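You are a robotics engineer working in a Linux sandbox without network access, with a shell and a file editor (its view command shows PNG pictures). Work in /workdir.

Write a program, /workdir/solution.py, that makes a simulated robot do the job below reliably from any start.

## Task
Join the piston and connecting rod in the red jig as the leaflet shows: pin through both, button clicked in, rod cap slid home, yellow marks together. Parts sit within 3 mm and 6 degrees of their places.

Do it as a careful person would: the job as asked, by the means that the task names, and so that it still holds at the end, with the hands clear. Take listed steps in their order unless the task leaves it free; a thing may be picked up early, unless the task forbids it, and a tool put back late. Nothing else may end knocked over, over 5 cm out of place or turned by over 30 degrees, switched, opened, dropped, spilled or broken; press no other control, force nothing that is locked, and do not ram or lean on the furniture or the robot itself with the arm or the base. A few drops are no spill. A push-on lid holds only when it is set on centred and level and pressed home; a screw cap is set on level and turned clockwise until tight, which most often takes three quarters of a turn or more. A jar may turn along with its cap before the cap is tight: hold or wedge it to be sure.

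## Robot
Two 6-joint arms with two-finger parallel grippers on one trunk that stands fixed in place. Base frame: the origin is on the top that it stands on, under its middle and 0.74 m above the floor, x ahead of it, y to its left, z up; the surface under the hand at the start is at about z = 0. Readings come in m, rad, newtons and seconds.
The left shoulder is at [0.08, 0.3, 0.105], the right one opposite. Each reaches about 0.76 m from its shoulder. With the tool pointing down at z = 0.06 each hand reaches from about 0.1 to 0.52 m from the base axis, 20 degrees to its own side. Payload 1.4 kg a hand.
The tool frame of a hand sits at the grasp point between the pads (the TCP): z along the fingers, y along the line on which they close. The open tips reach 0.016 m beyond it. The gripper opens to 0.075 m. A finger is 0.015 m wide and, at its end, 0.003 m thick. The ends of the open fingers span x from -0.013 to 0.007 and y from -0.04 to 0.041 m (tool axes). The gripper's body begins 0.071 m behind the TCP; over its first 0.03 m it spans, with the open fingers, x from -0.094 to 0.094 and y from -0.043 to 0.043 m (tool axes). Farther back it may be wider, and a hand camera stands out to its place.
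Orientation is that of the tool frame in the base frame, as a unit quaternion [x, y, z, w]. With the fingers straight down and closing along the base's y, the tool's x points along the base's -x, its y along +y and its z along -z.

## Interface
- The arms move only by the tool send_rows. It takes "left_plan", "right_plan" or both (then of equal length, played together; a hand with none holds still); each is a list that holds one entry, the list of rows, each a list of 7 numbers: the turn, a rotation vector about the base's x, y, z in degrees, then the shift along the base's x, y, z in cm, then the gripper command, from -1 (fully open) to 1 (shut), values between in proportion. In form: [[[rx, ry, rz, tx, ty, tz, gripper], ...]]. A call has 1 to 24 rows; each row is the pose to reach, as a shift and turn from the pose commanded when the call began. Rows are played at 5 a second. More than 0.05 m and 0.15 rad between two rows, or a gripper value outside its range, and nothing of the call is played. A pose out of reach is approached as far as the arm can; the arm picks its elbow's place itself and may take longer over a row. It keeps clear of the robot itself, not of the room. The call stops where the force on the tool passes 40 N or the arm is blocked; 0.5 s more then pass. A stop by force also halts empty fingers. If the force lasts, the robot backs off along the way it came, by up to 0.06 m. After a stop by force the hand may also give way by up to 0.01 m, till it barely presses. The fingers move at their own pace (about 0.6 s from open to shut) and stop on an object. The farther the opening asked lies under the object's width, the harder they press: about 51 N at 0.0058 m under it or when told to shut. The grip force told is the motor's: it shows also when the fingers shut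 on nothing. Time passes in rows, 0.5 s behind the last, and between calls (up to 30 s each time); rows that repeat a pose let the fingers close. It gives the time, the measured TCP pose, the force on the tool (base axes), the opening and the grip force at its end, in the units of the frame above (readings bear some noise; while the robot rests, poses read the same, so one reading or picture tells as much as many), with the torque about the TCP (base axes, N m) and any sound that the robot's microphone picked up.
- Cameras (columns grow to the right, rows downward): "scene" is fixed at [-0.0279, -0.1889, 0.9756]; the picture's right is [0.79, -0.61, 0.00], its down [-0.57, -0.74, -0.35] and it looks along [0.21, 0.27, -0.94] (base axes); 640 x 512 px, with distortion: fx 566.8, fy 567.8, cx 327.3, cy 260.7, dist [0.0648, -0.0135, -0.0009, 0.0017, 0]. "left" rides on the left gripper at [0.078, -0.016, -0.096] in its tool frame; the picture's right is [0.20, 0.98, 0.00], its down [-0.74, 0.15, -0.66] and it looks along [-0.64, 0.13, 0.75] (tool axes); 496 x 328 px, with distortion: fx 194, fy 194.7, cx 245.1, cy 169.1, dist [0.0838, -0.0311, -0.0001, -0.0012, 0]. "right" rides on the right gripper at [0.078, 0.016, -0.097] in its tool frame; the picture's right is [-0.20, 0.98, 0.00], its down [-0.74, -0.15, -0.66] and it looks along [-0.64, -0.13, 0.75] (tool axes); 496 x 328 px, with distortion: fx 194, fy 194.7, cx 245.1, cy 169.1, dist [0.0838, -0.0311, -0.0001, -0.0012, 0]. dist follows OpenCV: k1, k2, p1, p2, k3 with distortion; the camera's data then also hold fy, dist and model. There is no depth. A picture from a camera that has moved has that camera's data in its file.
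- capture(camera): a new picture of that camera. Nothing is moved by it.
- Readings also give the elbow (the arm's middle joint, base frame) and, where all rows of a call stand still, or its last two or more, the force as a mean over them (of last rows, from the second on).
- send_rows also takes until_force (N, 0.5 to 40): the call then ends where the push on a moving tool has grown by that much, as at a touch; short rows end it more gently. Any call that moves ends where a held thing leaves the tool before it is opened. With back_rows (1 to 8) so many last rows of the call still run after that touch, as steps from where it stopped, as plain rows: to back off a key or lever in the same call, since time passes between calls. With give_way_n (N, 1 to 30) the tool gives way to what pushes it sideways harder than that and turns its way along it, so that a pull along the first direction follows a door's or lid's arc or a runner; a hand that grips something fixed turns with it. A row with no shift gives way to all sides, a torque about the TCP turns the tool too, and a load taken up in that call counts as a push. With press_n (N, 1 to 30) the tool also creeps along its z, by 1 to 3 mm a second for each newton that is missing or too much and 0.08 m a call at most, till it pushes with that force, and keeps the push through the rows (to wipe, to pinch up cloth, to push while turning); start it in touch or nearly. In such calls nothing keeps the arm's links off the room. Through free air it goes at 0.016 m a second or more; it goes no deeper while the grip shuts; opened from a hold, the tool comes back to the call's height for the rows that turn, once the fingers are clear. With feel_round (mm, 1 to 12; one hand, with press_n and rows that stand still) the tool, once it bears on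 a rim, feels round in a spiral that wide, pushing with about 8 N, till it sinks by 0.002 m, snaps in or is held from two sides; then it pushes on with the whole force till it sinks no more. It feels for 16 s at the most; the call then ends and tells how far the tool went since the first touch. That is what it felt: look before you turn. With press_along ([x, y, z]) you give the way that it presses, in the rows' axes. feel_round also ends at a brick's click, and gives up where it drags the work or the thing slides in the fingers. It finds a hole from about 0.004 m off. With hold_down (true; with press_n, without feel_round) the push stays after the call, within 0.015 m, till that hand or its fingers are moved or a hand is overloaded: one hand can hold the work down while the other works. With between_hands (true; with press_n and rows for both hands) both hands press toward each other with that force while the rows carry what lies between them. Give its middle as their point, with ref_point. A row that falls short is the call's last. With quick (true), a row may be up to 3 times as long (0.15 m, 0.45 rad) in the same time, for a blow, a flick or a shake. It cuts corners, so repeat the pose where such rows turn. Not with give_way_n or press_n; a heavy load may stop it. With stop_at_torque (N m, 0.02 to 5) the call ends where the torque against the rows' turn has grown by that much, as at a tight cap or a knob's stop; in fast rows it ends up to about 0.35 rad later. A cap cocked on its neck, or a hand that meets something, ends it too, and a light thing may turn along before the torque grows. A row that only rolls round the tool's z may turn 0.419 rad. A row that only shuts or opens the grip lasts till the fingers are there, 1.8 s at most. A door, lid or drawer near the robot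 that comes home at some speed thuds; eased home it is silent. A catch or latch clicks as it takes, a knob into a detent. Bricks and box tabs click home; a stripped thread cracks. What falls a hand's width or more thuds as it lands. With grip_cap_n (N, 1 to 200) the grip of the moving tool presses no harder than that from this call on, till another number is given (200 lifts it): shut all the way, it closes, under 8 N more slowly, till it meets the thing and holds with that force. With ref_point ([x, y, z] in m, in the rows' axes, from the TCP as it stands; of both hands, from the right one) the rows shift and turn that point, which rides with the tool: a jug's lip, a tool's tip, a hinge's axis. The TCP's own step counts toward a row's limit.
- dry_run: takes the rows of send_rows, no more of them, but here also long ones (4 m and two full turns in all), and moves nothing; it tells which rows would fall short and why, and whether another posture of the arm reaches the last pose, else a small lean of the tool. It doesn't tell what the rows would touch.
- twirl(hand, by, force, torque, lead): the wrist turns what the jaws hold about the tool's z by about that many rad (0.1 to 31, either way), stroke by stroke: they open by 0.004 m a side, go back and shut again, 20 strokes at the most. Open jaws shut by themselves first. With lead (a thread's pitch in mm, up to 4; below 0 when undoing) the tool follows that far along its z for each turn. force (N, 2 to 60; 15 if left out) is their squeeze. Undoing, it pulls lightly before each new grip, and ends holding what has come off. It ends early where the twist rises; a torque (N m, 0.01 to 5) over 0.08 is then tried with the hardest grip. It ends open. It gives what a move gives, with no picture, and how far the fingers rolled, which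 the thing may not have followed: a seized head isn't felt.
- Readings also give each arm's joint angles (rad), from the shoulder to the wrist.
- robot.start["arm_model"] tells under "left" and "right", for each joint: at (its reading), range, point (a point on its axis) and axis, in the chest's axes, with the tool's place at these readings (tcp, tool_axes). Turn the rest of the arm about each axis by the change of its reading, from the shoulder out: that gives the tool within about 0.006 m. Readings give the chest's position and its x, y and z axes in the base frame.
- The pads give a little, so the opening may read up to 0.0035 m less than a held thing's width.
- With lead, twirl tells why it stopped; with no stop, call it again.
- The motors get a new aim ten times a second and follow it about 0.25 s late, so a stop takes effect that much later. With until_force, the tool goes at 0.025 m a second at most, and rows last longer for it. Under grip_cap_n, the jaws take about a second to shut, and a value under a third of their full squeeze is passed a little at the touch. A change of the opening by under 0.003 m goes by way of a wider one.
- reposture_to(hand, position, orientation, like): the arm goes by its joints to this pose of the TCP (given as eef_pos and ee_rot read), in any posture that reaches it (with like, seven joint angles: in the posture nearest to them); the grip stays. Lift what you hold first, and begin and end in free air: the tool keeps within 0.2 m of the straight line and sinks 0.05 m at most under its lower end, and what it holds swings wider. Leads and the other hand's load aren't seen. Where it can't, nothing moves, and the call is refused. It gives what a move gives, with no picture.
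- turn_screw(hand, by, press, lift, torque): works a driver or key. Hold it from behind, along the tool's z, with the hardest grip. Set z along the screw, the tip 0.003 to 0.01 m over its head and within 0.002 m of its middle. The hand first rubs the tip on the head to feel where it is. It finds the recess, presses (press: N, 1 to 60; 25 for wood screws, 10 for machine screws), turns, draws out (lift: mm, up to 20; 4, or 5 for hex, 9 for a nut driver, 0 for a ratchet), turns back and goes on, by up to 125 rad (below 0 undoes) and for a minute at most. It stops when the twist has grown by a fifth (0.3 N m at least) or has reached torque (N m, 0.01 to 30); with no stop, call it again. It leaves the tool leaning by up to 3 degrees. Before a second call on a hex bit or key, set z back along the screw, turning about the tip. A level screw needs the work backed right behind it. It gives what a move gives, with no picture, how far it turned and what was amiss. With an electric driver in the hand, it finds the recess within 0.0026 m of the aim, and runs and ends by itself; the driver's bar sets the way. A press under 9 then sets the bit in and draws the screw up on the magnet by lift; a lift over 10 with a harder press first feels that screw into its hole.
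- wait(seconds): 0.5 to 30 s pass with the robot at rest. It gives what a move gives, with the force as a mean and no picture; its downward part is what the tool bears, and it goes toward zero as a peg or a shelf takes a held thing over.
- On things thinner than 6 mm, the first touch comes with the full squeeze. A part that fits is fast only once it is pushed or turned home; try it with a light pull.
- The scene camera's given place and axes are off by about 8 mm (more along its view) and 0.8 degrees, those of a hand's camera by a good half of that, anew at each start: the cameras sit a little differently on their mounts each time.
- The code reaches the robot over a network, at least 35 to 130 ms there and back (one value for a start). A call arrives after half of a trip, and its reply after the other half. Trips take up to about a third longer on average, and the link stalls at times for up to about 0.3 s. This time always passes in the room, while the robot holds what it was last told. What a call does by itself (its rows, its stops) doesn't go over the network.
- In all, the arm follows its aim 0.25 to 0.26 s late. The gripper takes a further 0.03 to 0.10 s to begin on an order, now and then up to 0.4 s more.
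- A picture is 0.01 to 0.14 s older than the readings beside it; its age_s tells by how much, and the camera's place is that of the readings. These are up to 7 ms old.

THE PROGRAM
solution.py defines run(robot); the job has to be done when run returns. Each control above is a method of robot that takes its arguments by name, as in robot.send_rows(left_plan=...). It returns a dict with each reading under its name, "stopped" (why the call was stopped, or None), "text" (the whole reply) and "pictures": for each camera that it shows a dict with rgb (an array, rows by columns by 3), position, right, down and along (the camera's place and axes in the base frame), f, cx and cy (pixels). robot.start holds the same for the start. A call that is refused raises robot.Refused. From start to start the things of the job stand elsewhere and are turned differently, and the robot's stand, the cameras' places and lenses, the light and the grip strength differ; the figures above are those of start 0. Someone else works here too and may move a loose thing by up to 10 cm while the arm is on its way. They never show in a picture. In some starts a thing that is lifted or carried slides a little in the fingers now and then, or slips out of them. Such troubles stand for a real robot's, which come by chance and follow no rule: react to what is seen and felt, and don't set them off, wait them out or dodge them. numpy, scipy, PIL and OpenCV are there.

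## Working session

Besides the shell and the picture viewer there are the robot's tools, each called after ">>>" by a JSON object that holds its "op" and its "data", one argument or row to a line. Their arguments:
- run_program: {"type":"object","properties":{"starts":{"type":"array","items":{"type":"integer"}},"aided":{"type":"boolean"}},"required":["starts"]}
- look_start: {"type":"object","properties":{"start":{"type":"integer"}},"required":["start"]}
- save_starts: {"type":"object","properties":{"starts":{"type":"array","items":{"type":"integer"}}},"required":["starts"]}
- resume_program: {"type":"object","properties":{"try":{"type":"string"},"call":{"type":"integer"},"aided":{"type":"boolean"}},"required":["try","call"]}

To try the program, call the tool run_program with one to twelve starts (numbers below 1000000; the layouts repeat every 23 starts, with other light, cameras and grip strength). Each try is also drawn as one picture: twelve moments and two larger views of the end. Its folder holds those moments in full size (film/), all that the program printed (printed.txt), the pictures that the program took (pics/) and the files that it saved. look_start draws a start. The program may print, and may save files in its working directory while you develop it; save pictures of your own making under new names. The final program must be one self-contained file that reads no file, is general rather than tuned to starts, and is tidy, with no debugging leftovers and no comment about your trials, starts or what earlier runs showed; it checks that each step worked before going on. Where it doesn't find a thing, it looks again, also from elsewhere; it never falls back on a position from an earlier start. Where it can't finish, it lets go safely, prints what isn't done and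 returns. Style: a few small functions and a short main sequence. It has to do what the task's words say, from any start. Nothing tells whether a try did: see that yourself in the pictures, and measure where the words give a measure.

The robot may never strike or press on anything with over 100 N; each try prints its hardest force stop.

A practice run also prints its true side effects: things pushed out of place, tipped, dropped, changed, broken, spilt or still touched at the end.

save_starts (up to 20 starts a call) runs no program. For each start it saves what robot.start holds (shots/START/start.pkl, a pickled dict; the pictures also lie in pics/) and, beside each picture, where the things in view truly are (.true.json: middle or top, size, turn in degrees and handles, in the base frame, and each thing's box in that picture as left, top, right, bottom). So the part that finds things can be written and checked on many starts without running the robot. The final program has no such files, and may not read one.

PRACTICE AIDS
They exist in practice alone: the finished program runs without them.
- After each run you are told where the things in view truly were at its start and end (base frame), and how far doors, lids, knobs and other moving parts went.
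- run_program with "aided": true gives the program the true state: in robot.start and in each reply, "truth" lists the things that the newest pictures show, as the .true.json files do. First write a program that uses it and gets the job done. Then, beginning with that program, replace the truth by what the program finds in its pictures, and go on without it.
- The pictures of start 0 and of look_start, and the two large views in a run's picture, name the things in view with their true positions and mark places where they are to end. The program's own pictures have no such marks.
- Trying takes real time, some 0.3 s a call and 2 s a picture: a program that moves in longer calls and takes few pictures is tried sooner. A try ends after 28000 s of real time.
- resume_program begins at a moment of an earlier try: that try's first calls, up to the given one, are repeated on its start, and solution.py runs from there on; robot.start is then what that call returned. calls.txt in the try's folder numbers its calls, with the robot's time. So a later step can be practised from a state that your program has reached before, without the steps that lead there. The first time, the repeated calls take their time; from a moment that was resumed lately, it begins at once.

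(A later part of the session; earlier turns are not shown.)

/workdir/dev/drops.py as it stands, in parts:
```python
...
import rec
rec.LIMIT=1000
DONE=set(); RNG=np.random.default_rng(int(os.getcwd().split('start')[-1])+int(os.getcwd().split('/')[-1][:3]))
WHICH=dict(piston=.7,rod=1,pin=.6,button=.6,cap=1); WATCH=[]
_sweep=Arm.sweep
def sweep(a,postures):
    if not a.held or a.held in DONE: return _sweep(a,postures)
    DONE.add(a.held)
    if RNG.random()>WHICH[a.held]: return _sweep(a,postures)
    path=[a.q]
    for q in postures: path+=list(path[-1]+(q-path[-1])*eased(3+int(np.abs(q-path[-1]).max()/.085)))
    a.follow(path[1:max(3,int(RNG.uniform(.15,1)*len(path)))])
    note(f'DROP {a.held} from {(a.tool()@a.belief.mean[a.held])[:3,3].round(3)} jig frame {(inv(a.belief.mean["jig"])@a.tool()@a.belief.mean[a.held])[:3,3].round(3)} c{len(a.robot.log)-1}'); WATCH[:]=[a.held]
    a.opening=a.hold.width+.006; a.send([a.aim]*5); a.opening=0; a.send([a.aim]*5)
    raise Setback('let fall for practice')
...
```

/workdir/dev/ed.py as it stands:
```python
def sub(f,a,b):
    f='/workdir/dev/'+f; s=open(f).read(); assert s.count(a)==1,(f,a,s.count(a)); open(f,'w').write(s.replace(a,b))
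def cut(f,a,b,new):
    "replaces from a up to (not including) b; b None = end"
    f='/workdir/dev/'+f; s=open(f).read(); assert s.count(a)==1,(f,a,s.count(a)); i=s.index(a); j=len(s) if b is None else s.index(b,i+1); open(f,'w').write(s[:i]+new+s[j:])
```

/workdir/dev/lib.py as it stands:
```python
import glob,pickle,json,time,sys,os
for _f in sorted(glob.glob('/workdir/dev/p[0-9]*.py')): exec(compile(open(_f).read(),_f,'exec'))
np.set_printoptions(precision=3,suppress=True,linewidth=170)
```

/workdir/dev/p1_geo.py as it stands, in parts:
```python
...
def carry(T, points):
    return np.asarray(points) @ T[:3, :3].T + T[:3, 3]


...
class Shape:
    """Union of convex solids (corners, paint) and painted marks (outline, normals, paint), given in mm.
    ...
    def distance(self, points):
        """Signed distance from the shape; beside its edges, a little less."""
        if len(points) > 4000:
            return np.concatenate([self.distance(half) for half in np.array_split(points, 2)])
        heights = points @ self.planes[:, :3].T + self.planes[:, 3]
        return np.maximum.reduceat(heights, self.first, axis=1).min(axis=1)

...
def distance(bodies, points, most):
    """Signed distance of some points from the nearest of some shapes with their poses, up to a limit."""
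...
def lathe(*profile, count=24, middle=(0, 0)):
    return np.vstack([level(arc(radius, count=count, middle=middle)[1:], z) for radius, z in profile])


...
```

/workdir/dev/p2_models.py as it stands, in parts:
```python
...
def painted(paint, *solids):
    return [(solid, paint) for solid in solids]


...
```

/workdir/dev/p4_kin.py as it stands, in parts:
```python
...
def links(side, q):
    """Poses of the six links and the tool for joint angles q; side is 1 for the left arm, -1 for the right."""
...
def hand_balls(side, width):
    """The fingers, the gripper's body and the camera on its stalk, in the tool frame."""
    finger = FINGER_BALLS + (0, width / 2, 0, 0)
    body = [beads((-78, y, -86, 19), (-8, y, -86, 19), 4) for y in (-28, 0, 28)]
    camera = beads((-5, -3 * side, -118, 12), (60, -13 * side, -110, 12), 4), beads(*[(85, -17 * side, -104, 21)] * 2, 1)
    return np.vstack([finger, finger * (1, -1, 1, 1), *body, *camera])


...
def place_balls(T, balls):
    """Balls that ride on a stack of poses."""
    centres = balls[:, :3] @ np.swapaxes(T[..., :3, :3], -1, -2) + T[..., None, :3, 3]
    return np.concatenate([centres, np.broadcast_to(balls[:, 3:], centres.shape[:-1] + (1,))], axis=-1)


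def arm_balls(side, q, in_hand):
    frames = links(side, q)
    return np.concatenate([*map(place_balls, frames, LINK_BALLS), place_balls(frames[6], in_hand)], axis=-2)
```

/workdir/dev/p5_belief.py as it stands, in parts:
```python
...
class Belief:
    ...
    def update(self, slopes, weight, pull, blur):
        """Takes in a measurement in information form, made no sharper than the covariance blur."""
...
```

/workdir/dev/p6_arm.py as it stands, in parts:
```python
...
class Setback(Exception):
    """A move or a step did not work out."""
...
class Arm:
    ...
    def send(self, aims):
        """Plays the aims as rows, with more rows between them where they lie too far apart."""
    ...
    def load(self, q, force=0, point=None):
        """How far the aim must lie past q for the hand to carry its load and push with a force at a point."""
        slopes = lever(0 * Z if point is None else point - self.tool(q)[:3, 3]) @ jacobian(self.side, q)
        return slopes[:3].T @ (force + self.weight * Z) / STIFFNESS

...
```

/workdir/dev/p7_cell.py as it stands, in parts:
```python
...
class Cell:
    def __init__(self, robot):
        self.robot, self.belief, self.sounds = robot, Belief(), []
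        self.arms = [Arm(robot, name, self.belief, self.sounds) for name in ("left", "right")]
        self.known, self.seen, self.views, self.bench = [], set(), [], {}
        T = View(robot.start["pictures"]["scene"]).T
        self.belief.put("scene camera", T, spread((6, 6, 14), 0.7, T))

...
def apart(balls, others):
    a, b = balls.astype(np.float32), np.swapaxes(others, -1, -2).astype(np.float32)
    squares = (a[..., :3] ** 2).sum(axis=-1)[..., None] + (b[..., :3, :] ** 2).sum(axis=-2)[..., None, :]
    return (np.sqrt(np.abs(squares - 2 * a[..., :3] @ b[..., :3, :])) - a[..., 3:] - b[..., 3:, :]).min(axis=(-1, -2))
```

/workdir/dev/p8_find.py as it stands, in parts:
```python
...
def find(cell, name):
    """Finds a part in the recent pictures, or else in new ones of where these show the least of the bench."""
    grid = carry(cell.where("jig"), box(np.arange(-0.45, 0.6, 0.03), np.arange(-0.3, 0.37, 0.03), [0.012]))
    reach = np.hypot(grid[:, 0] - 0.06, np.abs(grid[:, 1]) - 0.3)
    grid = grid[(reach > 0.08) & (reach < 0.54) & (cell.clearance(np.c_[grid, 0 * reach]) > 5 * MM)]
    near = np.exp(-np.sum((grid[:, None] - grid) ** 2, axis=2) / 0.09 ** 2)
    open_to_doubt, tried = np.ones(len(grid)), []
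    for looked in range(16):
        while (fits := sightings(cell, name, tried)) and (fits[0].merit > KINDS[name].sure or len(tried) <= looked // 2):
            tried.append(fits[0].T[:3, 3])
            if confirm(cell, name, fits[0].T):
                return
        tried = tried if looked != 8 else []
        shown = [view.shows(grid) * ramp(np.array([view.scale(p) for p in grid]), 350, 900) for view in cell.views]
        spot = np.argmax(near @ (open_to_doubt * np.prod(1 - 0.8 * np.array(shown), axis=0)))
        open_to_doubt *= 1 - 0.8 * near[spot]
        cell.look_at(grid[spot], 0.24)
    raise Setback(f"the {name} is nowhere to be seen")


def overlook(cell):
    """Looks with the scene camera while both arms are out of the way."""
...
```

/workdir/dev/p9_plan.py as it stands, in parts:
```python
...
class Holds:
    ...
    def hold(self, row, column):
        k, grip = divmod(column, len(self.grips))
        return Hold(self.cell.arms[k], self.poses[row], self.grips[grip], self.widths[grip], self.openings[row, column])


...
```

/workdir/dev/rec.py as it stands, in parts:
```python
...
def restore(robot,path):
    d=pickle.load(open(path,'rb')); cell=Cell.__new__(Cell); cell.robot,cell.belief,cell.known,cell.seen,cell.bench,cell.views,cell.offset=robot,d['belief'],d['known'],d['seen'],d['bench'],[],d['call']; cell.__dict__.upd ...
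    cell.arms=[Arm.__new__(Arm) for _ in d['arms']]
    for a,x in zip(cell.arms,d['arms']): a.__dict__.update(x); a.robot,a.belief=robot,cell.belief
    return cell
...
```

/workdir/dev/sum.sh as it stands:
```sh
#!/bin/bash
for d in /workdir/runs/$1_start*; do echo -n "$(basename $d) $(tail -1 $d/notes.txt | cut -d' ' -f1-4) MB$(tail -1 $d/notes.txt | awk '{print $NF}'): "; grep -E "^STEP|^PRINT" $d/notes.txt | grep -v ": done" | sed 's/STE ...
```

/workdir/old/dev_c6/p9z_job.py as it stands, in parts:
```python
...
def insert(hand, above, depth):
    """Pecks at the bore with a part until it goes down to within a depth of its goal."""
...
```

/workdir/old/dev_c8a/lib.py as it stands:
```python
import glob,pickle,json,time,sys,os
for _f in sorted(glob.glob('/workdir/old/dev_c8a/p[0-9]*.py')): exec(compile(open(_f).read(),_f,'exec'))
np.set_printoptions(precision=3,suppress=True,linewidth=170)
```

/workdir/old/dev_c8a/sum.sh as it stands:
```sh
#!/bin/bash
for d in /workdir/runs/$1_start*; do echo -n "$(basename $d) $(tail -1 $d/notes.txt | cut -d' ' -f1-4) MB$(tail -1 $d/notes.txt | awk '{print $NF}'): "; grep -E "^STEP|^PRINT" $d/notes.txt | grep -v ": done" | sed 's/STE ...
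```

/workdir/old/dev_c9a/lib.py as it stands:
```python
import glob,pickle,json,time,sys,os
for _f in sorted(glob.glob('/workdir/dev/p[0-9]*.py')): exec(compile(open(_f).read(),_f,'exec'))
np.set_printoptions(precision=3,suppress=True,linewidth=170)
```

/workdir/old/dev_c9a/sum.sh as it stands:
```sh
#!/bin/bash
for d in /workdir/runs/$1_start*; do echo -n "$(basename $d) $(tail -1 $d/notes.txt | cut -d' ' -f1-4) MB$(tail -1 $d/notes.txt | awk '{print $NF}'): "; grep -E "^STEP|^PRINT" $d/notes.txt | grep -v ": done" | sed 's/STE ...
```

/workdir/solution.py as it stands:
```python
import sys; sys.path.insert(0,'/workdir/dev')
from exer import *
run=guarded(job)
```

```bash
cd /workdir/dev; cat t33.py | head -30; cat > t49.py <<'E'
"margins to the mast: refused against reached postures"
from lib import *
f='/tmp/post.pkl'
if not os.path.exists(f):
    P=[]
    for g in sorted(glob.glob('/workdir/runs/0[12][0-9]_start*/rec.pkl')):
        run=g.split('/')[-2]
        if int(run[:3])<18: continue
        for i,(k,kw,r) in enumerate(pickle.load(open(g,'rb'))['calls']):
            for n,sd in (('left',1),('right',-1)):
                if n+'_plan' in kw: P.append((run,i,sd,np.array(r[n+'_joint angles'])[JOINTS],r[n+'_gripper_width'],any('out of reach' in a and "robot's body" in b for a,b in r.items())))
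    pickle.dump(P,open(f,'wb'))
P=pickle.load(open(f,'rb')); MAST=Shape(painted(PLAIN, lathe((52, 0), (52, 50), (44, 100), count=12, middle=(-8, 0)),np.vstack([lathe((48, 90), count=8, middle=(-8, 0)), lathe((60, 190), count=8, middle=(-50, 0)),lathe((46, 640), count=8, middle=(-250, 0))])),step=200)
rows=[]
for run,i,sd,q,w,bad in P:
    T=links(sd,q)[6]; B=arm_balls(sd,q,hand_balls(sd,w)); b=place_balls(T,BERTH_BALLS)
    d=MAST.distance(B[:,:3])-B[:,3]; e=MAST.distance(b[:,:3])-b[:,3]
    rows.append((d.min(),e.min(),apart(b,B[:8]),run,i,bad,B[d.argmin(),:3],carry(inv(T),B[d.argmin(),:3]),d.argmin(),w))
for r in sorted(rows,key=lambda r:r[0]):
    if r[5] and r[0]<.09 or r[0]<.045: print(f'{r[0]*1000:.0f} berth {r[1]*1000:.0f} own {r[2]*1000:.0f}',r[3],r[4],'BAD' if r[5] else '',r[6],(r[7]*1000).round(),r[8],r[9])
print([(r[3],r[4],round(r[2]*1000)) for r in rows if r[5] and r[0]>=.09])
E
./r t49.py | cut -c1-400 | head -70
```

```text
"self collision margins of commanded rows"
from lib import *
import re
rows=[]
for f in sorted(glob.glob('/workdir/runs/0[12][0-9]_start*/rec.pkl')):
    if int(f.split('/')[-2][:3])<18: continue
    R=pickle.load(open(f,'rb')); q={n:np.array(R['start'][n+'_joint angles'])[JOINTS] for n in('left','right')}; C={n:reading(R['start'],n) for n in q}
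    sync={m['call']:m for m in R['moves']}
    for i,(k,kw,r) in enumerate(R['calls']):
        if k=='reposture_to': C[kw['hand']]=pose(kw['position'],Rotation.from_quat(kw['orientation']).as_matrix())
        if k!='send_rows': continue
        arm=[a for a in ('left','right') if a+'_plan' in kw][0]; sd=1 if arm=='left' else -1; oth='right' if sd==1 else 'left'
        P=np.array([moved(C[arm],np.r_[np.array(x[3:6])/100,np.array(x[:3])*DEG]) for x in kw[arm+'_plan'][0]]); Q=joints_for(sd,P)
        C[arm]=links(sd,sync[i]['aim'])[6] if i in sync else P[-1]; q[arm]=np.array(r[arm+'_joint angles'])[JOINTS]
        why=''.join(v for a,v in r.items() if 'out of reach' in a); n=int(re.findall(r'row (\d+)',why)[0]) if why else 99; why='body' if 'body' in why else 'other' if 'other arm' in why else why[:40]
        B=arm_balls(sd,Q,hand_balls(sd,r[arm+'_gripper_width'])); O=arm_balls(-sd,q[oth],hand_balls(-sd,r[oth+'_gripper_width']))
        m=FIXTURES.distance(B[:,4:,:3].reshape(-1,3)).reshape(len(Q),-1)-B[:,4:,3]; m[B[:,4:,2]<.05]=1
        own=apart(B[:,20:],B[:,:8]); other=apart(B[:,4:],O)
        for j in range(min(n,len(Q))):
            if np.isfinite(Q[j]).all(): rows.append((f.split('/')[-2],i,why*(j==n-1),m[j].min()*1000,m[j].argmin()+4,B[j,m[j].argmin()+4,:3].round(2),own[j]*1000,other[j]*1000,Q[j],j))
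pickle.dump(rows,open('/tmp/sc.pkl','wb'))
fmt=lambda r:f"{r[0]} {r[1]}.{r[9]} {r[2]:5} mast {r[3]:.0f} #{r[4]} {r[5]} | own {r[6]:.0f} | other {r[7]:.0f} q {r[8].round(2)}"
for r in rows:
    if r[2]: print(fmt(r))
ok=[r for r in rows if not r[2]]
for k in(3,6,7):
    print(); seen=set()
    for r in sorted(ok,key=lambda r:r[k]):
        if (r[0],r[1]//15) in seen: continue
        seen.add((r[0],r[1]//15)); print(fmt(r))
-18 berth -10 own 40 020_start9 211 BAD [-0.013 -0.044  0.195] [-78.  -0. -86.] 103 0.0366
-18 berth -10 own 41 020_start9 210  [-0.013 -0.044  0.196] [-78.   0. -86.] 103 0.0366
-16 berth -28 own 215 019_start7 257  [-0.008 -0.039  0.175] [-40. -51. -59.] 65 0.075
-13 berth -25 own 58 020_start9 201  [-0.    -0.028  0.179] [-60.  50. -60.] 26 0.0746
-12 berth -14 own 45 020_start9 208  [-0.01  -0.044  0.21 ] [-78.   0. -86.] 103 0.0746
-11 berth -21 own 84 020_start1 191 BAD [ 0.022 -0.02   0.132] [ -0.  52. -58.] 29 0.0748
-6 berth -13 own 54 020_start9 213  [-0.04  -0.055  0.218] [-80.  30. -61.] 25 0.0366
-4 berth -16 own 88 020_start9 214  [-0.01  -0.051  0.196] [-60. -50. -60.] 64 0.0746
-4 berth -16 own 88 020_start9 215  [-0.011 -0.051  0.197] [-60. -50. -60.] 64 0.0746
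-4 berth -34 own 83 020_start8 349  [0.002 0.059 0.158] [  85.  -17. -104.] 115 0.0409
-4 berth -34 own 83 020_start8 350  [0.002 0.059 0.158] [  85.  -17. -104.] 115 0.0214
-3 berth -34 own 81 020_start8 348  [0.001 0.059 0.158] [  85.  -17. -104.] 115 0.0408
-3 berth -29 own 227 019_start7 261  [-0.025 -0.068  0.169] [-78. -28. -86.] 99 0.037
-3 berth -29 own 227 019_start7 262  [-0.025 -0.068  0.168] [-78. -28. -86.] 99 0.037
-3 berth -28 own 226 019_start7 264  [-0.024 -0.068  0.168] [-78. -28. -86.] 99 0.037
-3 berth -28 own 227 019_start7 260  [-0.024 -0.068  0.17 ] [-78. -28. -86.] 99 0.037
-3 berth -28 own 226 019_start7 265  [-0.025 -0.068  0.168] [-78. -28. -86.] 99 0.0177
-2 berth -27 own 228 019_start7 263  [-0.025 -0.07   0.168] [-78. -28. -86.] 99 0.037
-1 berth -11 own 59 020_start9 217  [-0.031 -0.067  0.173] [  0. -52. -58.] 67 0.0746
-1 berth -28 own 218 019_start7 259  [-0.003 -0.06   0.191] [-55. -28. -86.] 100 0.037
-1 berth -30 own 75 020_start8 347  [0.002 0.061 0.192] [  85.  -17. -104.] 115 0.0409
0 berth -9 own 66 019_start21 200  [0.03  0.044 0.097] [-80.  27. -61.] 25 0.03
0 berth -11 own 66 019_start21 198  [0.029 0.045 0.094] [-80.  27. -61.] 25 0.03
0 berth -9 own 67 019_start21 199  [0.03  0.044 0.099] [-80.  27. -61.] 25 0.03
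2 berth -2 own 113 018_start6 700  [0.01  0.061 0.161] [  85.  -17. -104.] 115 0.0745
2 berth 3 own 96 020_start1 299  [0.033 0.044 0.099] [-80. -23. -61.] 63 0.0214
2 berth -28 own 73 020_start8 345  [0.001 0.06  0.207] [  85.  -17. -104.] 115 0.0749
2 berth -16 own 117 020_start15 327  [ 0.032 -0.021  0.137] [-80. -31. -61.] 63 0.0388
2 berth -28 own 55 020_start9 203 BAD [ 0.016 -0.038  0.171] [-60.  31. -60.] 26 0.0366
3 berth -16 own 116 020_start15 303  [ 0.032 -0.023  0.136] [-80. -31. -61.] 63 0.0386
3 berth -16 own 117 020_start15 314  [ 0.033 -0.024  0.132] [-80. -28. -61.] 63 0.0329
3 berth -1 own 180 021_start39 196  [0.053 0.018 0.123] [  85.   17. -104.] 115 0.0412
3 berth -26 own 72 020_start8 351  [0.003 0.06  0.21 ] [  85.  -17. -104.] 115 0.0214
3 berth -27 own 174 021_start39 208  [ 0.035 -0.056  0.099] [  85.  -17. -104.] 115 0.0213
3 berth -1 own 179 021_start39 195  [0.053 0.018 0.124] [  85.   17. -104.] 115 0.0213
4 berth -25 own 215 019_start7 266  [-0.001 -0.061  0.208] [-55. -28. -86.] 100 0.0177
4 berth -8 own 66 019_start21 201  [0.037 0.047 0.122] [-78.  28. -86.] 107 0.0101
4 berth 3 own 96 020_start1 298  [0.034 0.053 0.123] [-78. -28. -86.] 99 0.041
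4 berth -15 own 117 020_start15 315  [ 0.033 -0.025  0.133] [-80. -28. -61.] 63 0.0329
4 berth -27 own 175 021_start39 207  [ 0.035 -0.057  0.099] [  85.  -17. -104.] 115 0.0406
4 berth -20 own 119 025_start2 89  [ 0.052 -0.006  0.099] [-80.  24. -61.] 25 0.0242
4 berth -20 own 119 025_start2 90  [ 0.053 -0.015  0.123] [-78.  28. -86.] 107 0.0104
4 berth -16 own 116 020_start15 302  [ 0.034 -0.028  0.161] [-78. -28. -86.] 99 0.0196
5 berth -16 own 117 020_start15 316  [ 0.035 -0.027  0.158] [-78. -28. -86.] 99 0.0198
5 berth 1 own 144 018_start6 519  [ 0.022 -0.052  0.176] [  85.   17. -104.] 115 0.075
5 berth -17 own 116 023_start117 213  [ 0.051 -0.011  0.097] [-80.  27. -61.] 25 0.0298
5 berth -18 own 118 019_start2 247  [ 0.051 -0.009  0.099] [-80.  27. -61.] 25 0.0294
5 berth -5 own 91 020_start1 193  [ 0.025 -0.021  0.184] [  0.  52. -58.] 29 0.0748
6 berth -18 own 116 023_start117 214  [ 0.053 -0.018  0.122] [-78.  28. -86.] 107 0.01
6 berth -15 own 117 020_start15 326  [ 0.032 -0.031  0.137] [-80. -22. -61.] 63 0.0198
6 berth -15 own 116 019_start2 238 BAD [ 0.049 -0.011  0.108] [-80.  27. -61.] 25 0.0299
6 berth -4 own 68 020_start9 332  [-0.045 -0.071  0.144] [  0. -52. -58.] 67 0.0749
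6 berth 2 own 110 021_start40 151  [0.054 0.025 0.126] [  85.  -17. -104.] 115 0.0367
6 berth -15 own 116 020_start15 298  [ 0.032 -0.028  0.173] [-78. -28. -86.] 99 0.0196
7 berth -4 own 43 020_start9 200  [ 0.008 -0.045  0.193] [-48.  46. -44.] 23 0.0746
7 berth -5 own 80 018_start6 641  [0.041 0.001 0.153] [-60.  50. -60.] 26 0.075
7 berth 3 own 110 021_start40 152  [0.054 0.025 0.126] [  85.  -17. -104.] 115 0.0177
7 berth -18 own 118 019_start2 248  [ 0.055 -0.016  0.123] [-78.  28. -86.] 107 0.0099
7 berth -4 own 71 020_start8 336  [0.038 0.012 0.152] [-40. -51. -60.] 65 0.0749
7 berth -18 own 117 025_start2 71 BAD [ 0.053 -0.008  0.105] [-80.  24. -61.] 25 0.0242
7 berth -14 own 114 020_start1 181  [0.063 0.01  0.079] [  0.  33. -58.] 29 0.0368
7 berth 4 own 98 020_start1 297  [0.026 0.051 0.134] [-80. -32. -61.] 63 0.041
8 berth -15 own 117 025_start2 79 BAD [ 0.052 -0.008  0.108] [-80.  24. -61.] 25 0.0242
8 berth 1 own 64 019_start21 197  [0.03  0.045 0.13 ] [-80.  27. -61.] 25 0.03
8 berth -13 own 116 020_start15 324  [ 0.034 -0.026  0.173] [-78. -28. -86.] 99 0.0198
8 berth -5 own 31 021_start45 302  [ 0.033 -0.022  0.152] [-80.  49. -61.] 25 0.0745
8 berth -13 own 114 020_start15 300  [ 0.033 -0.029  0.175] [-78. -28. -86.] 99 0.0196
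8 berth -13 own 115 020_start15 301  [ 0.033 -0.029  0.174] [-78. -28. -86.] 99 0.0196
8 berth -3 own 116 019_start2 244  [ 0.033 -0.026  0.148] [-80.  49. -61.] 25 0.0749
8 berth -3 own 115 019_start2 243  [ 0.034 -0.026  0.148] [-80.  49. -61.] 25 0.0749Traceback (most recent call last):
  File "/workdir/dev/t49.py", line 20, in <module>
    if r[5] and r[0]<.09 or r[0]<.045: print(f'{r[0]*1000:.0f} berth {r[1]*1000:.0f} own {r[2]*1000:.0f}',r[3],r[4],'BAD' if r[5] else '',r[6],(r[7]*1000).round(),r[8],r[9])
                                       ~~~~~^^^^^^^^^^^^^^^^^^^^^^^^^^^^^^^^^^^^^^^^^^^^^^^^^^^^^^^^^^^^^^^^^^^^^^^^^^^^^^^^^^^^^^^^^^^^^^^^^^^^^^^^^^^^^^^^^^^^^^^^^^^^^^^^^
BrokenPipeError: [Errno 32] Broken pipe
```

```bash
cd /workdir/dev; python - <<'E'
from ed import *
sub('p8_find.py','''    for looked in range(16):
''','''    for looked in range(16 if cell.lost.count(name) < 4 else 0):
''')
sub('p8_find.py','''    raise Setback(f"the {name} is nowhere to be seen")


def overlook''','''    cell.lost.append(name)
    raise Setback(f"the {name} is nowhere to be seen")


def overlook''')
sub('p7_cell.py','''self.known, self.seen, self.views, self.bench = [], set(), [], {}''','''self.known, self.lost, self.seen, self.views, self.bench = [], [], set(), [], {}''')
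sub('rec.py',"cell.__dict__.update(d['more'])","cell.__dict__.update(d['more']); cell.lost=[]")
sub('drops.py','rec.LIMIT=1000','rec.LIMIT=620')
sub('drops.py','piston=.7,rod=1,pin=.6,button=.6,cap=1','piston=1,rod=.6,pin=.6,button=.6,cap=.7')
sub('drops.py','max(3,int(RNG.uniform(.15,1)*len(path)))','max(3,int(RNG.uniform(0,.7)*len(path)))')
sub('drops.py','a.hold.width+.006; a.send([a.aim]*5)','a.hold.width+.014; a.send([a.aim]*6)')
E
printf "import sys; sys.path.insert(0,'/workdir/dev')\nfrom drops import *\nrun=guarded(lib.run)\n" > /workdir/solution.py; cd /workdir/runs/024_start0 && python -c "
import sys; sys.path.insert(0,'/workdir'); import solution; print('ok')"; cp -r /workdir/dev /workdir/old/dev_c9b; rm -f /workdir/old/dev_c9b/*.pkl
```

```text
ok
```

>>> {"op": "run_program", "data": {
  "starts": [0,3,7,12,14,19],
  "aided": true
}}

```text
start 0: the program ran to its end; ended at 1602 s after 507 calls; force stops 0; side effects: none; picture: runs/026_start0/film.png
truly, at the start (base frame, m): piston middle [0.299, 0.383, 0.038], turned -102.0 degrees; connecting rod middle [0.324, 0.192, 0.01], turned -76.0 degrees; gudgeon pin middle [0.293, -0.118, 0.024], turned 116.0 degrees; rod cap middle [0.263, -0.201, 0.01], turned -110.0 degrees; pin button middle [0.273, -0.024, 0.008], turned 71.0 degrees; rod nut carton middle [0.563, -0.349, 0.027], turned -88.0 degrees; leaflet middle [0.531, 0.108, 0.133], turned -88.0 degrees; rod nut carton middle [0.574, -0.437, 0.027], turned -87.0 degrees; rod nut carton middle [0.558, -0.525, 0.027], turned -86.0 degrees; scraper ring carton middle [0.573, 0.539, 0.04], turned -96.0 degrees; scraper ring carton middle [0.573, 0.632, 0.04], turned -86.0 degrees
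truly, at the end (base frame, m): piston middle [0.205, 0.19, 0.052], turned -90.0 degrees; connecting rod middle [0.205, 0.108, 0.051], turned -90.0 degrees; rod cap middle [0.204, 0.032, 0.052], turned -90.0 degrees; pin button middle [0.205, 0.186, 0.083], turned 21.0 degrees; rod nut carton middle [0.563, -0.349, 0.027], turned -88.0 degrees; rod nut carton middle [0.574, -0.437, 0.027], turned -87.0 degrees; rod nut carton middle [0.558, -0.525, 0.027], turned -86.0 degrees
Setback: let fall for practice.
To report: the piston slipped from the fingers and was dropped.
Setback: let fall for practice.
To report: the rod slipped from the fingers and was dropped.
Setback: the left arm was held up: stopped in row 8 (left hand): the held thing left the tool; the commanded pose is now the measured one.
To report: the piston slipped from the fingers and was dropped.
Setback: let fall for practice.
To report: the button slipped from the fingers and was dropped.
Setback: let fall for practice.
To report: the cap slipped from the fingers and was dropped.
Setback: the right arm was held up: stopped in row 12 (right hand): the held thing left the tool; the commanded pose is now the measured one.
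To report: the cap slipped from the fingers and was dropped.

start 3: the program ran to its end; ended at 2006 s after 620 calls; force stops 0; side effects: rod pin on the floor; picture: runs/026_start3/film.png
truly, at the start (base frame, m): piston middle [0.247, 0.175, 0.038], turned -84.0 degrees; connecting rod middle [0.385, 0.109, 0.01], turned 78.0 degrees; gudgeon pin middle [0.305, -0.389, 0.024], turned -126.0 degrees; rod cap middle [0.114, -0.124, 0.01], turned -121.0 degrees; pin button middle [0.362, -0.178, 0.008], turned -139.0 degrees; scraper ring carton middle [0.623, 0.439, 0.04], turned -96.0 degrees; rod nut carton middle [0.613, -0.449, 0.027], turned -88.0 degrees; leaflet middle [0.593, 0.052, 0.133], turned -91.0 degrees; scraper ring carton middle [0.623, 0.532, 0.04], turned -86.0 degrees; rod nut carton middle [0.624, -0.537, 0.027], turned -87.0 degrees; rod nut carton middle [0.608, -0.625, 0.027], turned -86.0 degrees; scraper ring carton middle [0.62, 0.625, 0.04], turned -87.0 degrees
truly, at the end (base frame, m): piston middle [0.255, 0.09, 0.052], turned -90.0 degrees; connecting rod middle [0.256, 0.007, 0.051], turned -90.0 degrees; gudgeon pin middle [-0.194, 0.009, -0.73], turned -55.0 degrees; rod cap middle [0.114, -0.124, 0.01], turned -121.0 degrees; pin button middle [0.362, -0.178, 0.008], turned -139.0 degrees; rod nut carton middle [0.613, -0.449, 0.027], turned -88.0 degrees; rod nut carton middle [0.624, -0.537, 0.027], turned -87.0 degrees; rod nut carton middle [0.608, -0.625, 0.027], turned -86.0 degrees
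Setback: let fall for practice.
To report: the piston slipped from the fingers and was dropped.
Setback: the left arm was held up: stopped in row 11 (left hand): the held thing left the tool; the commanded pose is now the measured one.
To report: the piston slipped from the fingers and was dropped.
Setback: the left arm was held up: out of reach.
Setback: the left arm was held up: out of reach.
Setback: the left arm was held up: out of reach.
Setback: the left arm was held up: out of reach.
Setback: the left arm was held up: out of reach.
Setback: the left arm was held up: out of reach.
Setback: let fall for practice.
To report: the rod slipped from the fingers and was dropped.
Setback: the right arm was held up: stopped in row 8 (right hand): the held thing left the tool; the commanded pose is now the measured one.
To report: the pin slipped from the fingers and was dropped.
Setback: let fall for practice.
To report: the pin slipped from the fingers and was dropped.
Setback: the left arm was held up: stopped in row 12 (left hand): the held thing left the tool; the commanded pose is now the measured one.
To report: the pin slipped from the fingers and was dropped.
Setback: the pin is nowhere to be seen.
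EXC RuntimeError('call limit')

start 7: the program ran to its end; ended at 1059 s after 197 calls; force stops 0; side effects: none; picture: runs/026_start7/film.png
truly, at the start (base frame, m): piston middle [0.364, 0.425, 0.038], turned 150.0 degrees; connecting rod middle [0.361, 0.106, 0.01], turned -86.0 degrees; gudgeon pin middle [0.044, -0.071, 0.024], turned 128.0 degrees; rod cap middle [0.257, -0.256, 0.01], turned -138.0 degrees; pin button middle [0.187, 0.102, 0.008], turned 155.0 degrees; rod nut carton middle [0.613, -0.299, 0.027], turned -88.0 degrees; rod nut carton middle [0.624, -0.387, 0.027], turned -87.0 degrees; leaflet middle [0.573, 0.065, 0.133], turned -79.0 degrees; rod nut carton middle [0.608, -0.475, 0.027], turned -86.0 degrees; scraper ring carton middle [0.623, 0.589, 0.04], turned -96.0 degrees
truly, at the end (base frame, m): piston middle [0.576, 0.278, 0.035], turned -66.0 degrees; connecting rod middle [0.361, 0.106, 0.01], turned -86.0 degrees; gudgeon pin middle [0.044, -0.071, 0.024], turned 128.0 degrees; rod cap middle [0.257, -0.256, 0.01], turned -138.0 degrees; pin button middle [0.187, 0.102, 0.008], turned 155.0 degrees; rod nut carton middle [0.613, -0.299, 0.027], turned -88.0 degrees
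Setback: let fall for practice.
To report: the piston slipped from the fingers and was dropped.
Setback: the piston is nowhere to be seen.
Setback: no way to grasp the piston.
Setback: no way to grasp the piston.
Setback: no way to grasp the piston.
Setback: no way to grasp the piston.
Setback: no way to grasp the piston.
Setback: no way to grasp the piston.
Setback: no way to grasp the piston.
Setback: no way to grasp the piston.
piston in the cradle: NOT done
pin through piston and rod: NOT done
button clicked in: NOT done
cap slid home: NOT done

start 12: the program ran to its end; ended at 1457 s after 490 calls; force stops 0; side effects: none; picture: runs/026_start12/film.png
truly, at the start (base frame, m): piston middle [0.402, 0.256, 0.038], turned 36.0 degrees; connecting rod middle [0.378, 0.017, 0.01], turned -88.0 degrees; gudgeon pin middle [0.304, -0.181, 0.024], turned 15.0 degrees; rod cap middle [0.399, -0.152, 0.01], turned -28.0 degrees; pin button middle [0.25, -0.15, 0.008], turned -148.0 degrees; rod nut carton middle [0.613, -0.399, 0.027], turned -88.0 degrees; scraper ring carton middle [0.623, 0.489, 0.04], turned -96.0 degrees; leaflet middle [0.588, 0.014, 0.133], turned -86.0 degrees; rod nut carton middle [0.608, -0.575, 0.027], turned -86.0 degrees; scraper ring carton middle [0.623, 0.582, 0.04], turned -86.0 degrees; scraper ring carton middle [0.62, 0.675, 0.04], turned -87.0 degrees
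truly, at the end (base frame, m): piston middle [0.255, 0.14, 0.052], turned -90.0 degrees; connecting rod middle [0.255, 0.058, 0.051], turned -90.0 degrees; gudgeon pin middle [0.151, 0.131, 0.01], turned 100.0 degrees; rod cap middle [0.255, -0.018, 0.052], turned -90.0 degrees; pin button middle [0.255, 0.136, 0.083], turned -154.0 degrees
Setback: let fall for practice.
To report: the piston slipped from the fingers and was dropped.
Setback: the button does not go down into its place.
Setback: the fingers missed the button.
Setback: the cap is not under the hand.
Setback: let fall for practice.
To report: the cap slipped from the fingers and was dropped.
piston in the cradle: NOT done

start 14: the program ran to its end; ended at 1505 s after 427 calls; force stops 0; side effects: none; picture: runs/026_start14/film.png
truly, at the start (base frame, m): piston middle [0.303, 0.415, 0.038], turned 168.0 degrees; connecting rod middle [0.347, 0.22, 0.01], turned -83.0 degrees; gudgeon pin middle [0.361, -0.081, 0.024], turned 155.0 degrees; rod cap middle [0.396, -0.258, 0.01], turned 11.0 degrees; pin button middle [0.176, 0.007, 0.008], turned -175.0 degrees; rod nut carton middle [0.613, -0.399, 0.027], turned -88.0 degrees; leaflet middle [0.577, -0.069, 0.133], turned -87.0 degrees; scraper ring carton middle [0.623, 0.489, 0.04], turned -96.0 degrees; rod nut carton middle [0.608, -0.575, 0.027], turned -86.0 degrees; scraper ring carton middle [0.623, 0.582, 0.04], turned -86.0 degrees; scraper ring carton middle [0.62, 0.675, 0.04], turned -87.0 degrees
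truly, at the end (base frame, m): piston middle [0.255, 0.14, 0.052], turned -90.0 degrees; connecting rod middle [0.255, 0.058, 0.051], turned -90.0 degrees; rod cap middle [0.256, -0.018, 0.052], turned -90.0 degrees; pin button middle [0.255, 0.136, 0.083], turned 95.0 degrees
Setback: let fall for practice.
To report: the piston slipped from the fingers and was dropped.
Setback: let fall for practice.
To report: the pin slipped from the fingers and was dropped.
Setback: let fall for practice.
To report: the cap slipped from the fingers and was dropped.

start 19: the program ran to its end; ended at 880 s after 295 calls; force stops 0; side effects: none; picture: runs/026_start19/film.png
truly, at the start (base frame, m): piston middle [0.152, 0.171, 0.038], turned -70.0 degrees; connecting rod middle [0.384, 0.022, 0.01], turned -89.0 degrees; gudgeon pin middle [0.328, -0.256, 0.024], turned -104.0 degrees; rod cap middle [0.36, -0.2, 0.01], turned 114.0 degrees; pin button middle [0.31, -0.14, 0.008], turned -116.0 degrees; rod nut carton middle [0.613, -0.399, 0.027], turned -88.0 degrees; scraper ring carton middle [0.623, 0.489, 0.04], turned -96.0 degrees; leaflet middle [0.562, -0.016, 0.133], turned -91.0 degrees; rod nut carton middle [0.608, -0.575, 0.027], turned -86.0 degrees; scraper ring carton middle [0.623, 0.582, 0.04], turned -86.0 degrees; scraper ring carton middle [0.62, 0.675, 0.04], turned -87.0 degrees
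truly, at the end (base frame, m): piston middle [0.255, 0.14, 0.052], turned -90.0 degrees; connecting rod middle [0.255, 0.058, 0.051], turned -90.0 degrees; rod cap middle [0.255, -0.018, 0.052], turned -90.0 degrees; pin button middle [0.255, 0.136, 0.083], turned -120.0 degrees
Setback: let fall for practice.
To report: the piston slipped from the fingers and was dropped.
Setback: let fall for practice.
To report: the button slipped from the fingers and was dropped.
```

```bash
cd /workdir/dev; ./sum.sh 026 | cut -c1-700; grep -hE "DROP|LANDED" ../runs/026_start*/notes.txt | cut -c1-150
```

```text
026_start0 wall 2957 cpu 715 MB627: survey@0;find_parts@18;seat_piston@46;!let fall for practice.;PRINT To report: the piston slipped from;seat_piston@75;lay_rod@154;!let fall for practice.;PRINT To report: the rod slipped from th;seat_piston@178;!stopped in row 8 (left hand): the held ;PRINT To report: the piston slipped from;seat_piston@201;lay_rod@230;slide_rod@256;insert_pin@284;insert_button@312;!let fall for practice.;PRINT To report: the button slipped from;insert_button@335;push_button@362;lay_cap@372;!let fall for practice.;PRINT To report: the cap slipped from th;lay_cap@405;!stopped in row 12 (right hand): the hel;PRINT To report: the cap slipped from th;lay_cap@428;slide_cap@475;
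026_start12 wall 2614 cpu 513 MB547: survey@0;find_parts@18;seat_piston@50;!let fall for practice.;PRINT To report: the piston slipped from;seat_piston@79;lay_rod@128;slide_rod@151;insert_pin@177;insert_button@228;!the button does not go down into its pl;insert_button@296;!the fingers missed the button.;insert_button@310;lay_cap@373;!the cap is not under the hand.;lay_cap@387;!let fall for practice.;PRINT To report: the cap slipped from th;lay_cap@413;slide_cap@464;retire@489;PRINT piston in the cradle: NOT done;
026_start14 wall 2871 cpu 739 MB578: survey@0;find_parts@20;seat_piston@50;!let fall for practice.;PRINT To report: the piston slipped from;seat_piston@73;lay_rod@141;slide_rod@164;insert_pin@195;!let fall for practice.;PRINT To report: the pin slipped from th;insert_pin@221;insert_button@261;push_button@284;lay_cap@293;!let fall for practice.;PRINT To report: the cap slipped from th;lay_cap@318;slide_cap@404;retire@426;
026_start19 wall 1678 cpu 331 MB509: survey@0;find_parts@18;seat_piston@45;!let fall for practice.;PRINT To report: the piston slipped from;seat_piston@74;lay_rod@104;slide_rod@123;insert_pin@149;insert_button@180;!let fall for practice.;PRINT To report: the button slipped from;insert_button@205;lay_cap@228;slide_cap@272;retire@294;
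026_start3 wall 3143 cpu 613 MB841: survey@0;find_parts@17;seat_piston@42;!let fall for practice.;PRINT To report: the piston slipped from;seat_piston@67;!stopped in row 11 (left hand): the held;PRINT To report: the piston slipped from;seat_piston@107;!out of reach.;seat_piston@116;!out of reach.;seat_piston@131;!out of reach.;seat_piston@139;!out of reach.;seat_piston@147;!out of reach.;seat_piston@156;!out of reach.;seat_piston@164;lay_rod@221;!let fall for practice.;PRINT To report: the rod slipped from th;lay_rod@245;slide_rod@269;insert_pin@314;!stopped in row 8 (right hand): the held;PRINT To report: the pin slipped from th;insert_pin@334;!let fall for practice.;PRINT To report: the pi
026_start7 wall 2006 cpu 637 MB481: survey@0;find_parts@17;seat_piston@44;!let fall for practice.;PRINT To report: the piston slipped from;!the piston is nowhere to be seen.;seat_piston@145;!no way to grasp the piston.;seat_piston@180;!no way to grasp the piston.;seat_piston@183;!no way to grasp the piston.;seat_piston@185;!no way to grasp the piston.;seat_piston@187;!no way to grasp the piston.;seat_piston@189;!no way to grasp the piston.;seat_piston@191;!no way to grasp the piston.;seat_piston@193;!no way to grasp the piston.;retire@195;PRINT piston in the cradle: NOT done;PRINT pin through piston and rod: NOT do;PRINT button clicked in: NOT done;PRINT cap slid home: NOT done;
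DROP piston from [0.285 0.364 0.087] jig frame [-0.203  0.091  0.087] c60
LANDED piston [0.295, 0.424, 0.032] jig frame [-0.263  0.102  0.032] tilt 89 yaw 18.0
DROP rod from [0.289 0.158 0.086] jig frame [0.002 0.093 0.086] c166
LANDED rod [0.292, 0.081, 0.013] jig frame [0.08  0.095 0.013] tilt 5 yaw -92.0
DROP button from [0.309 0.005 0.062] jig frame [0.156 0.111 0.062] c323
LANDED button [0.315, -0.014, 0.008] jig frame [0.175 0.117 0.008] tilt 0 yaw 49.0
DROP cap from [ 0.263 -0.129  0.071] jig frame [0.289 0.063 0.071] c388
LANDED cap [0.252, -0.126, 0.014] jig frame [0.286 0.052 0.014] tilt 90 yaw 118.0
DROP piston from [0.403 0.265 0.083] jig frame [-0.154  0.152  0.083] c64
LANDED piston [0.4, 0.264, 0.039] jig frame [-0.153  0.148  0.039] tilt 5 yaw 33.0
DROP cap from [ 0.311 -0.065  0.09 ] jig frame [0.176 0.057 0.09 ] c401
LANDED cap [0.396, -0.096, 0.01] jig frame [0.209 0.141 0.01 ] tilt 0 yaw 74.0
DROP piston from [0.302 0.223 0.101] jig frame [-0.115  0.056  0.101] c61
LANDED piston [0.248, 0.253, 0.028] jig frame [-0.145  0.002  0.028] tilt 89 yaw 73.0
DROP pin from [0.33  0.012 0.073] jig frame [0.098 0.083 0.073] c208
LANDED pin [0.372, 0.019, 0.01] jig frame [0.092 0.125 0.01 ] tilt 90 yaw -111.0
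DROP cap from [ 0.338 -0.225  0.064] jig frame [0.336 0.088 0.064] c306
LANDED cap [0.313, -0.234, 0.014] jig frame [0.345 0.062 0.014] tilt 90 yaw 9.0
DROP piston from [0.176 0.157 0.095] jig frame [-0.046 -0.077  0.095] c59
LANDED piston [0.171, 0.158, 0.039] jig frame [-0.047 -0.082  0.039] tilt 8 yaw -76.0
DROP button from [0.395 0.063 0.07 ] jig frame [0.048 0.143 0.07 ] c193
LANDED button [0.42, 0.086, 0.008] jig frame [0.024 0.167 0.008] tilt 0 yaw -109.0
DROP piston from [0.256 0.142 0.099] jig frame [-0.085 -0.006  0.099] c55
LANDED piston [0.249, 0.167, 0.029] jig frame [-0.109 -0.014  0.029] tilt 96 yaw 90.0
DROP rod from [ 0.34  -0.016  0.079] jig frame [0.072 0.078 0.079] c233
LANDED rod [0.372, 0.054, 0.013] jig frame [0.002 0.109 0.013] tilt 2 yaw 51.0
DROP pin from [ 0.286 -0.38   0.059] jig frame [0.435 0.028 0.059] c349
LANDED pin [0.299, -0.369, 0.01] jig frame [0.425 0.041 0.01 ] tilt 90 yaw -61.0
DROP piston from [0.301 0.419 0.101] jig frame [-0.205  0.065  0.101] c56
LANDED piston [0.576, 0.278, 0.035] jig frame [-0.06   0.338  0.035] tilt 166 yaw -66.0
```

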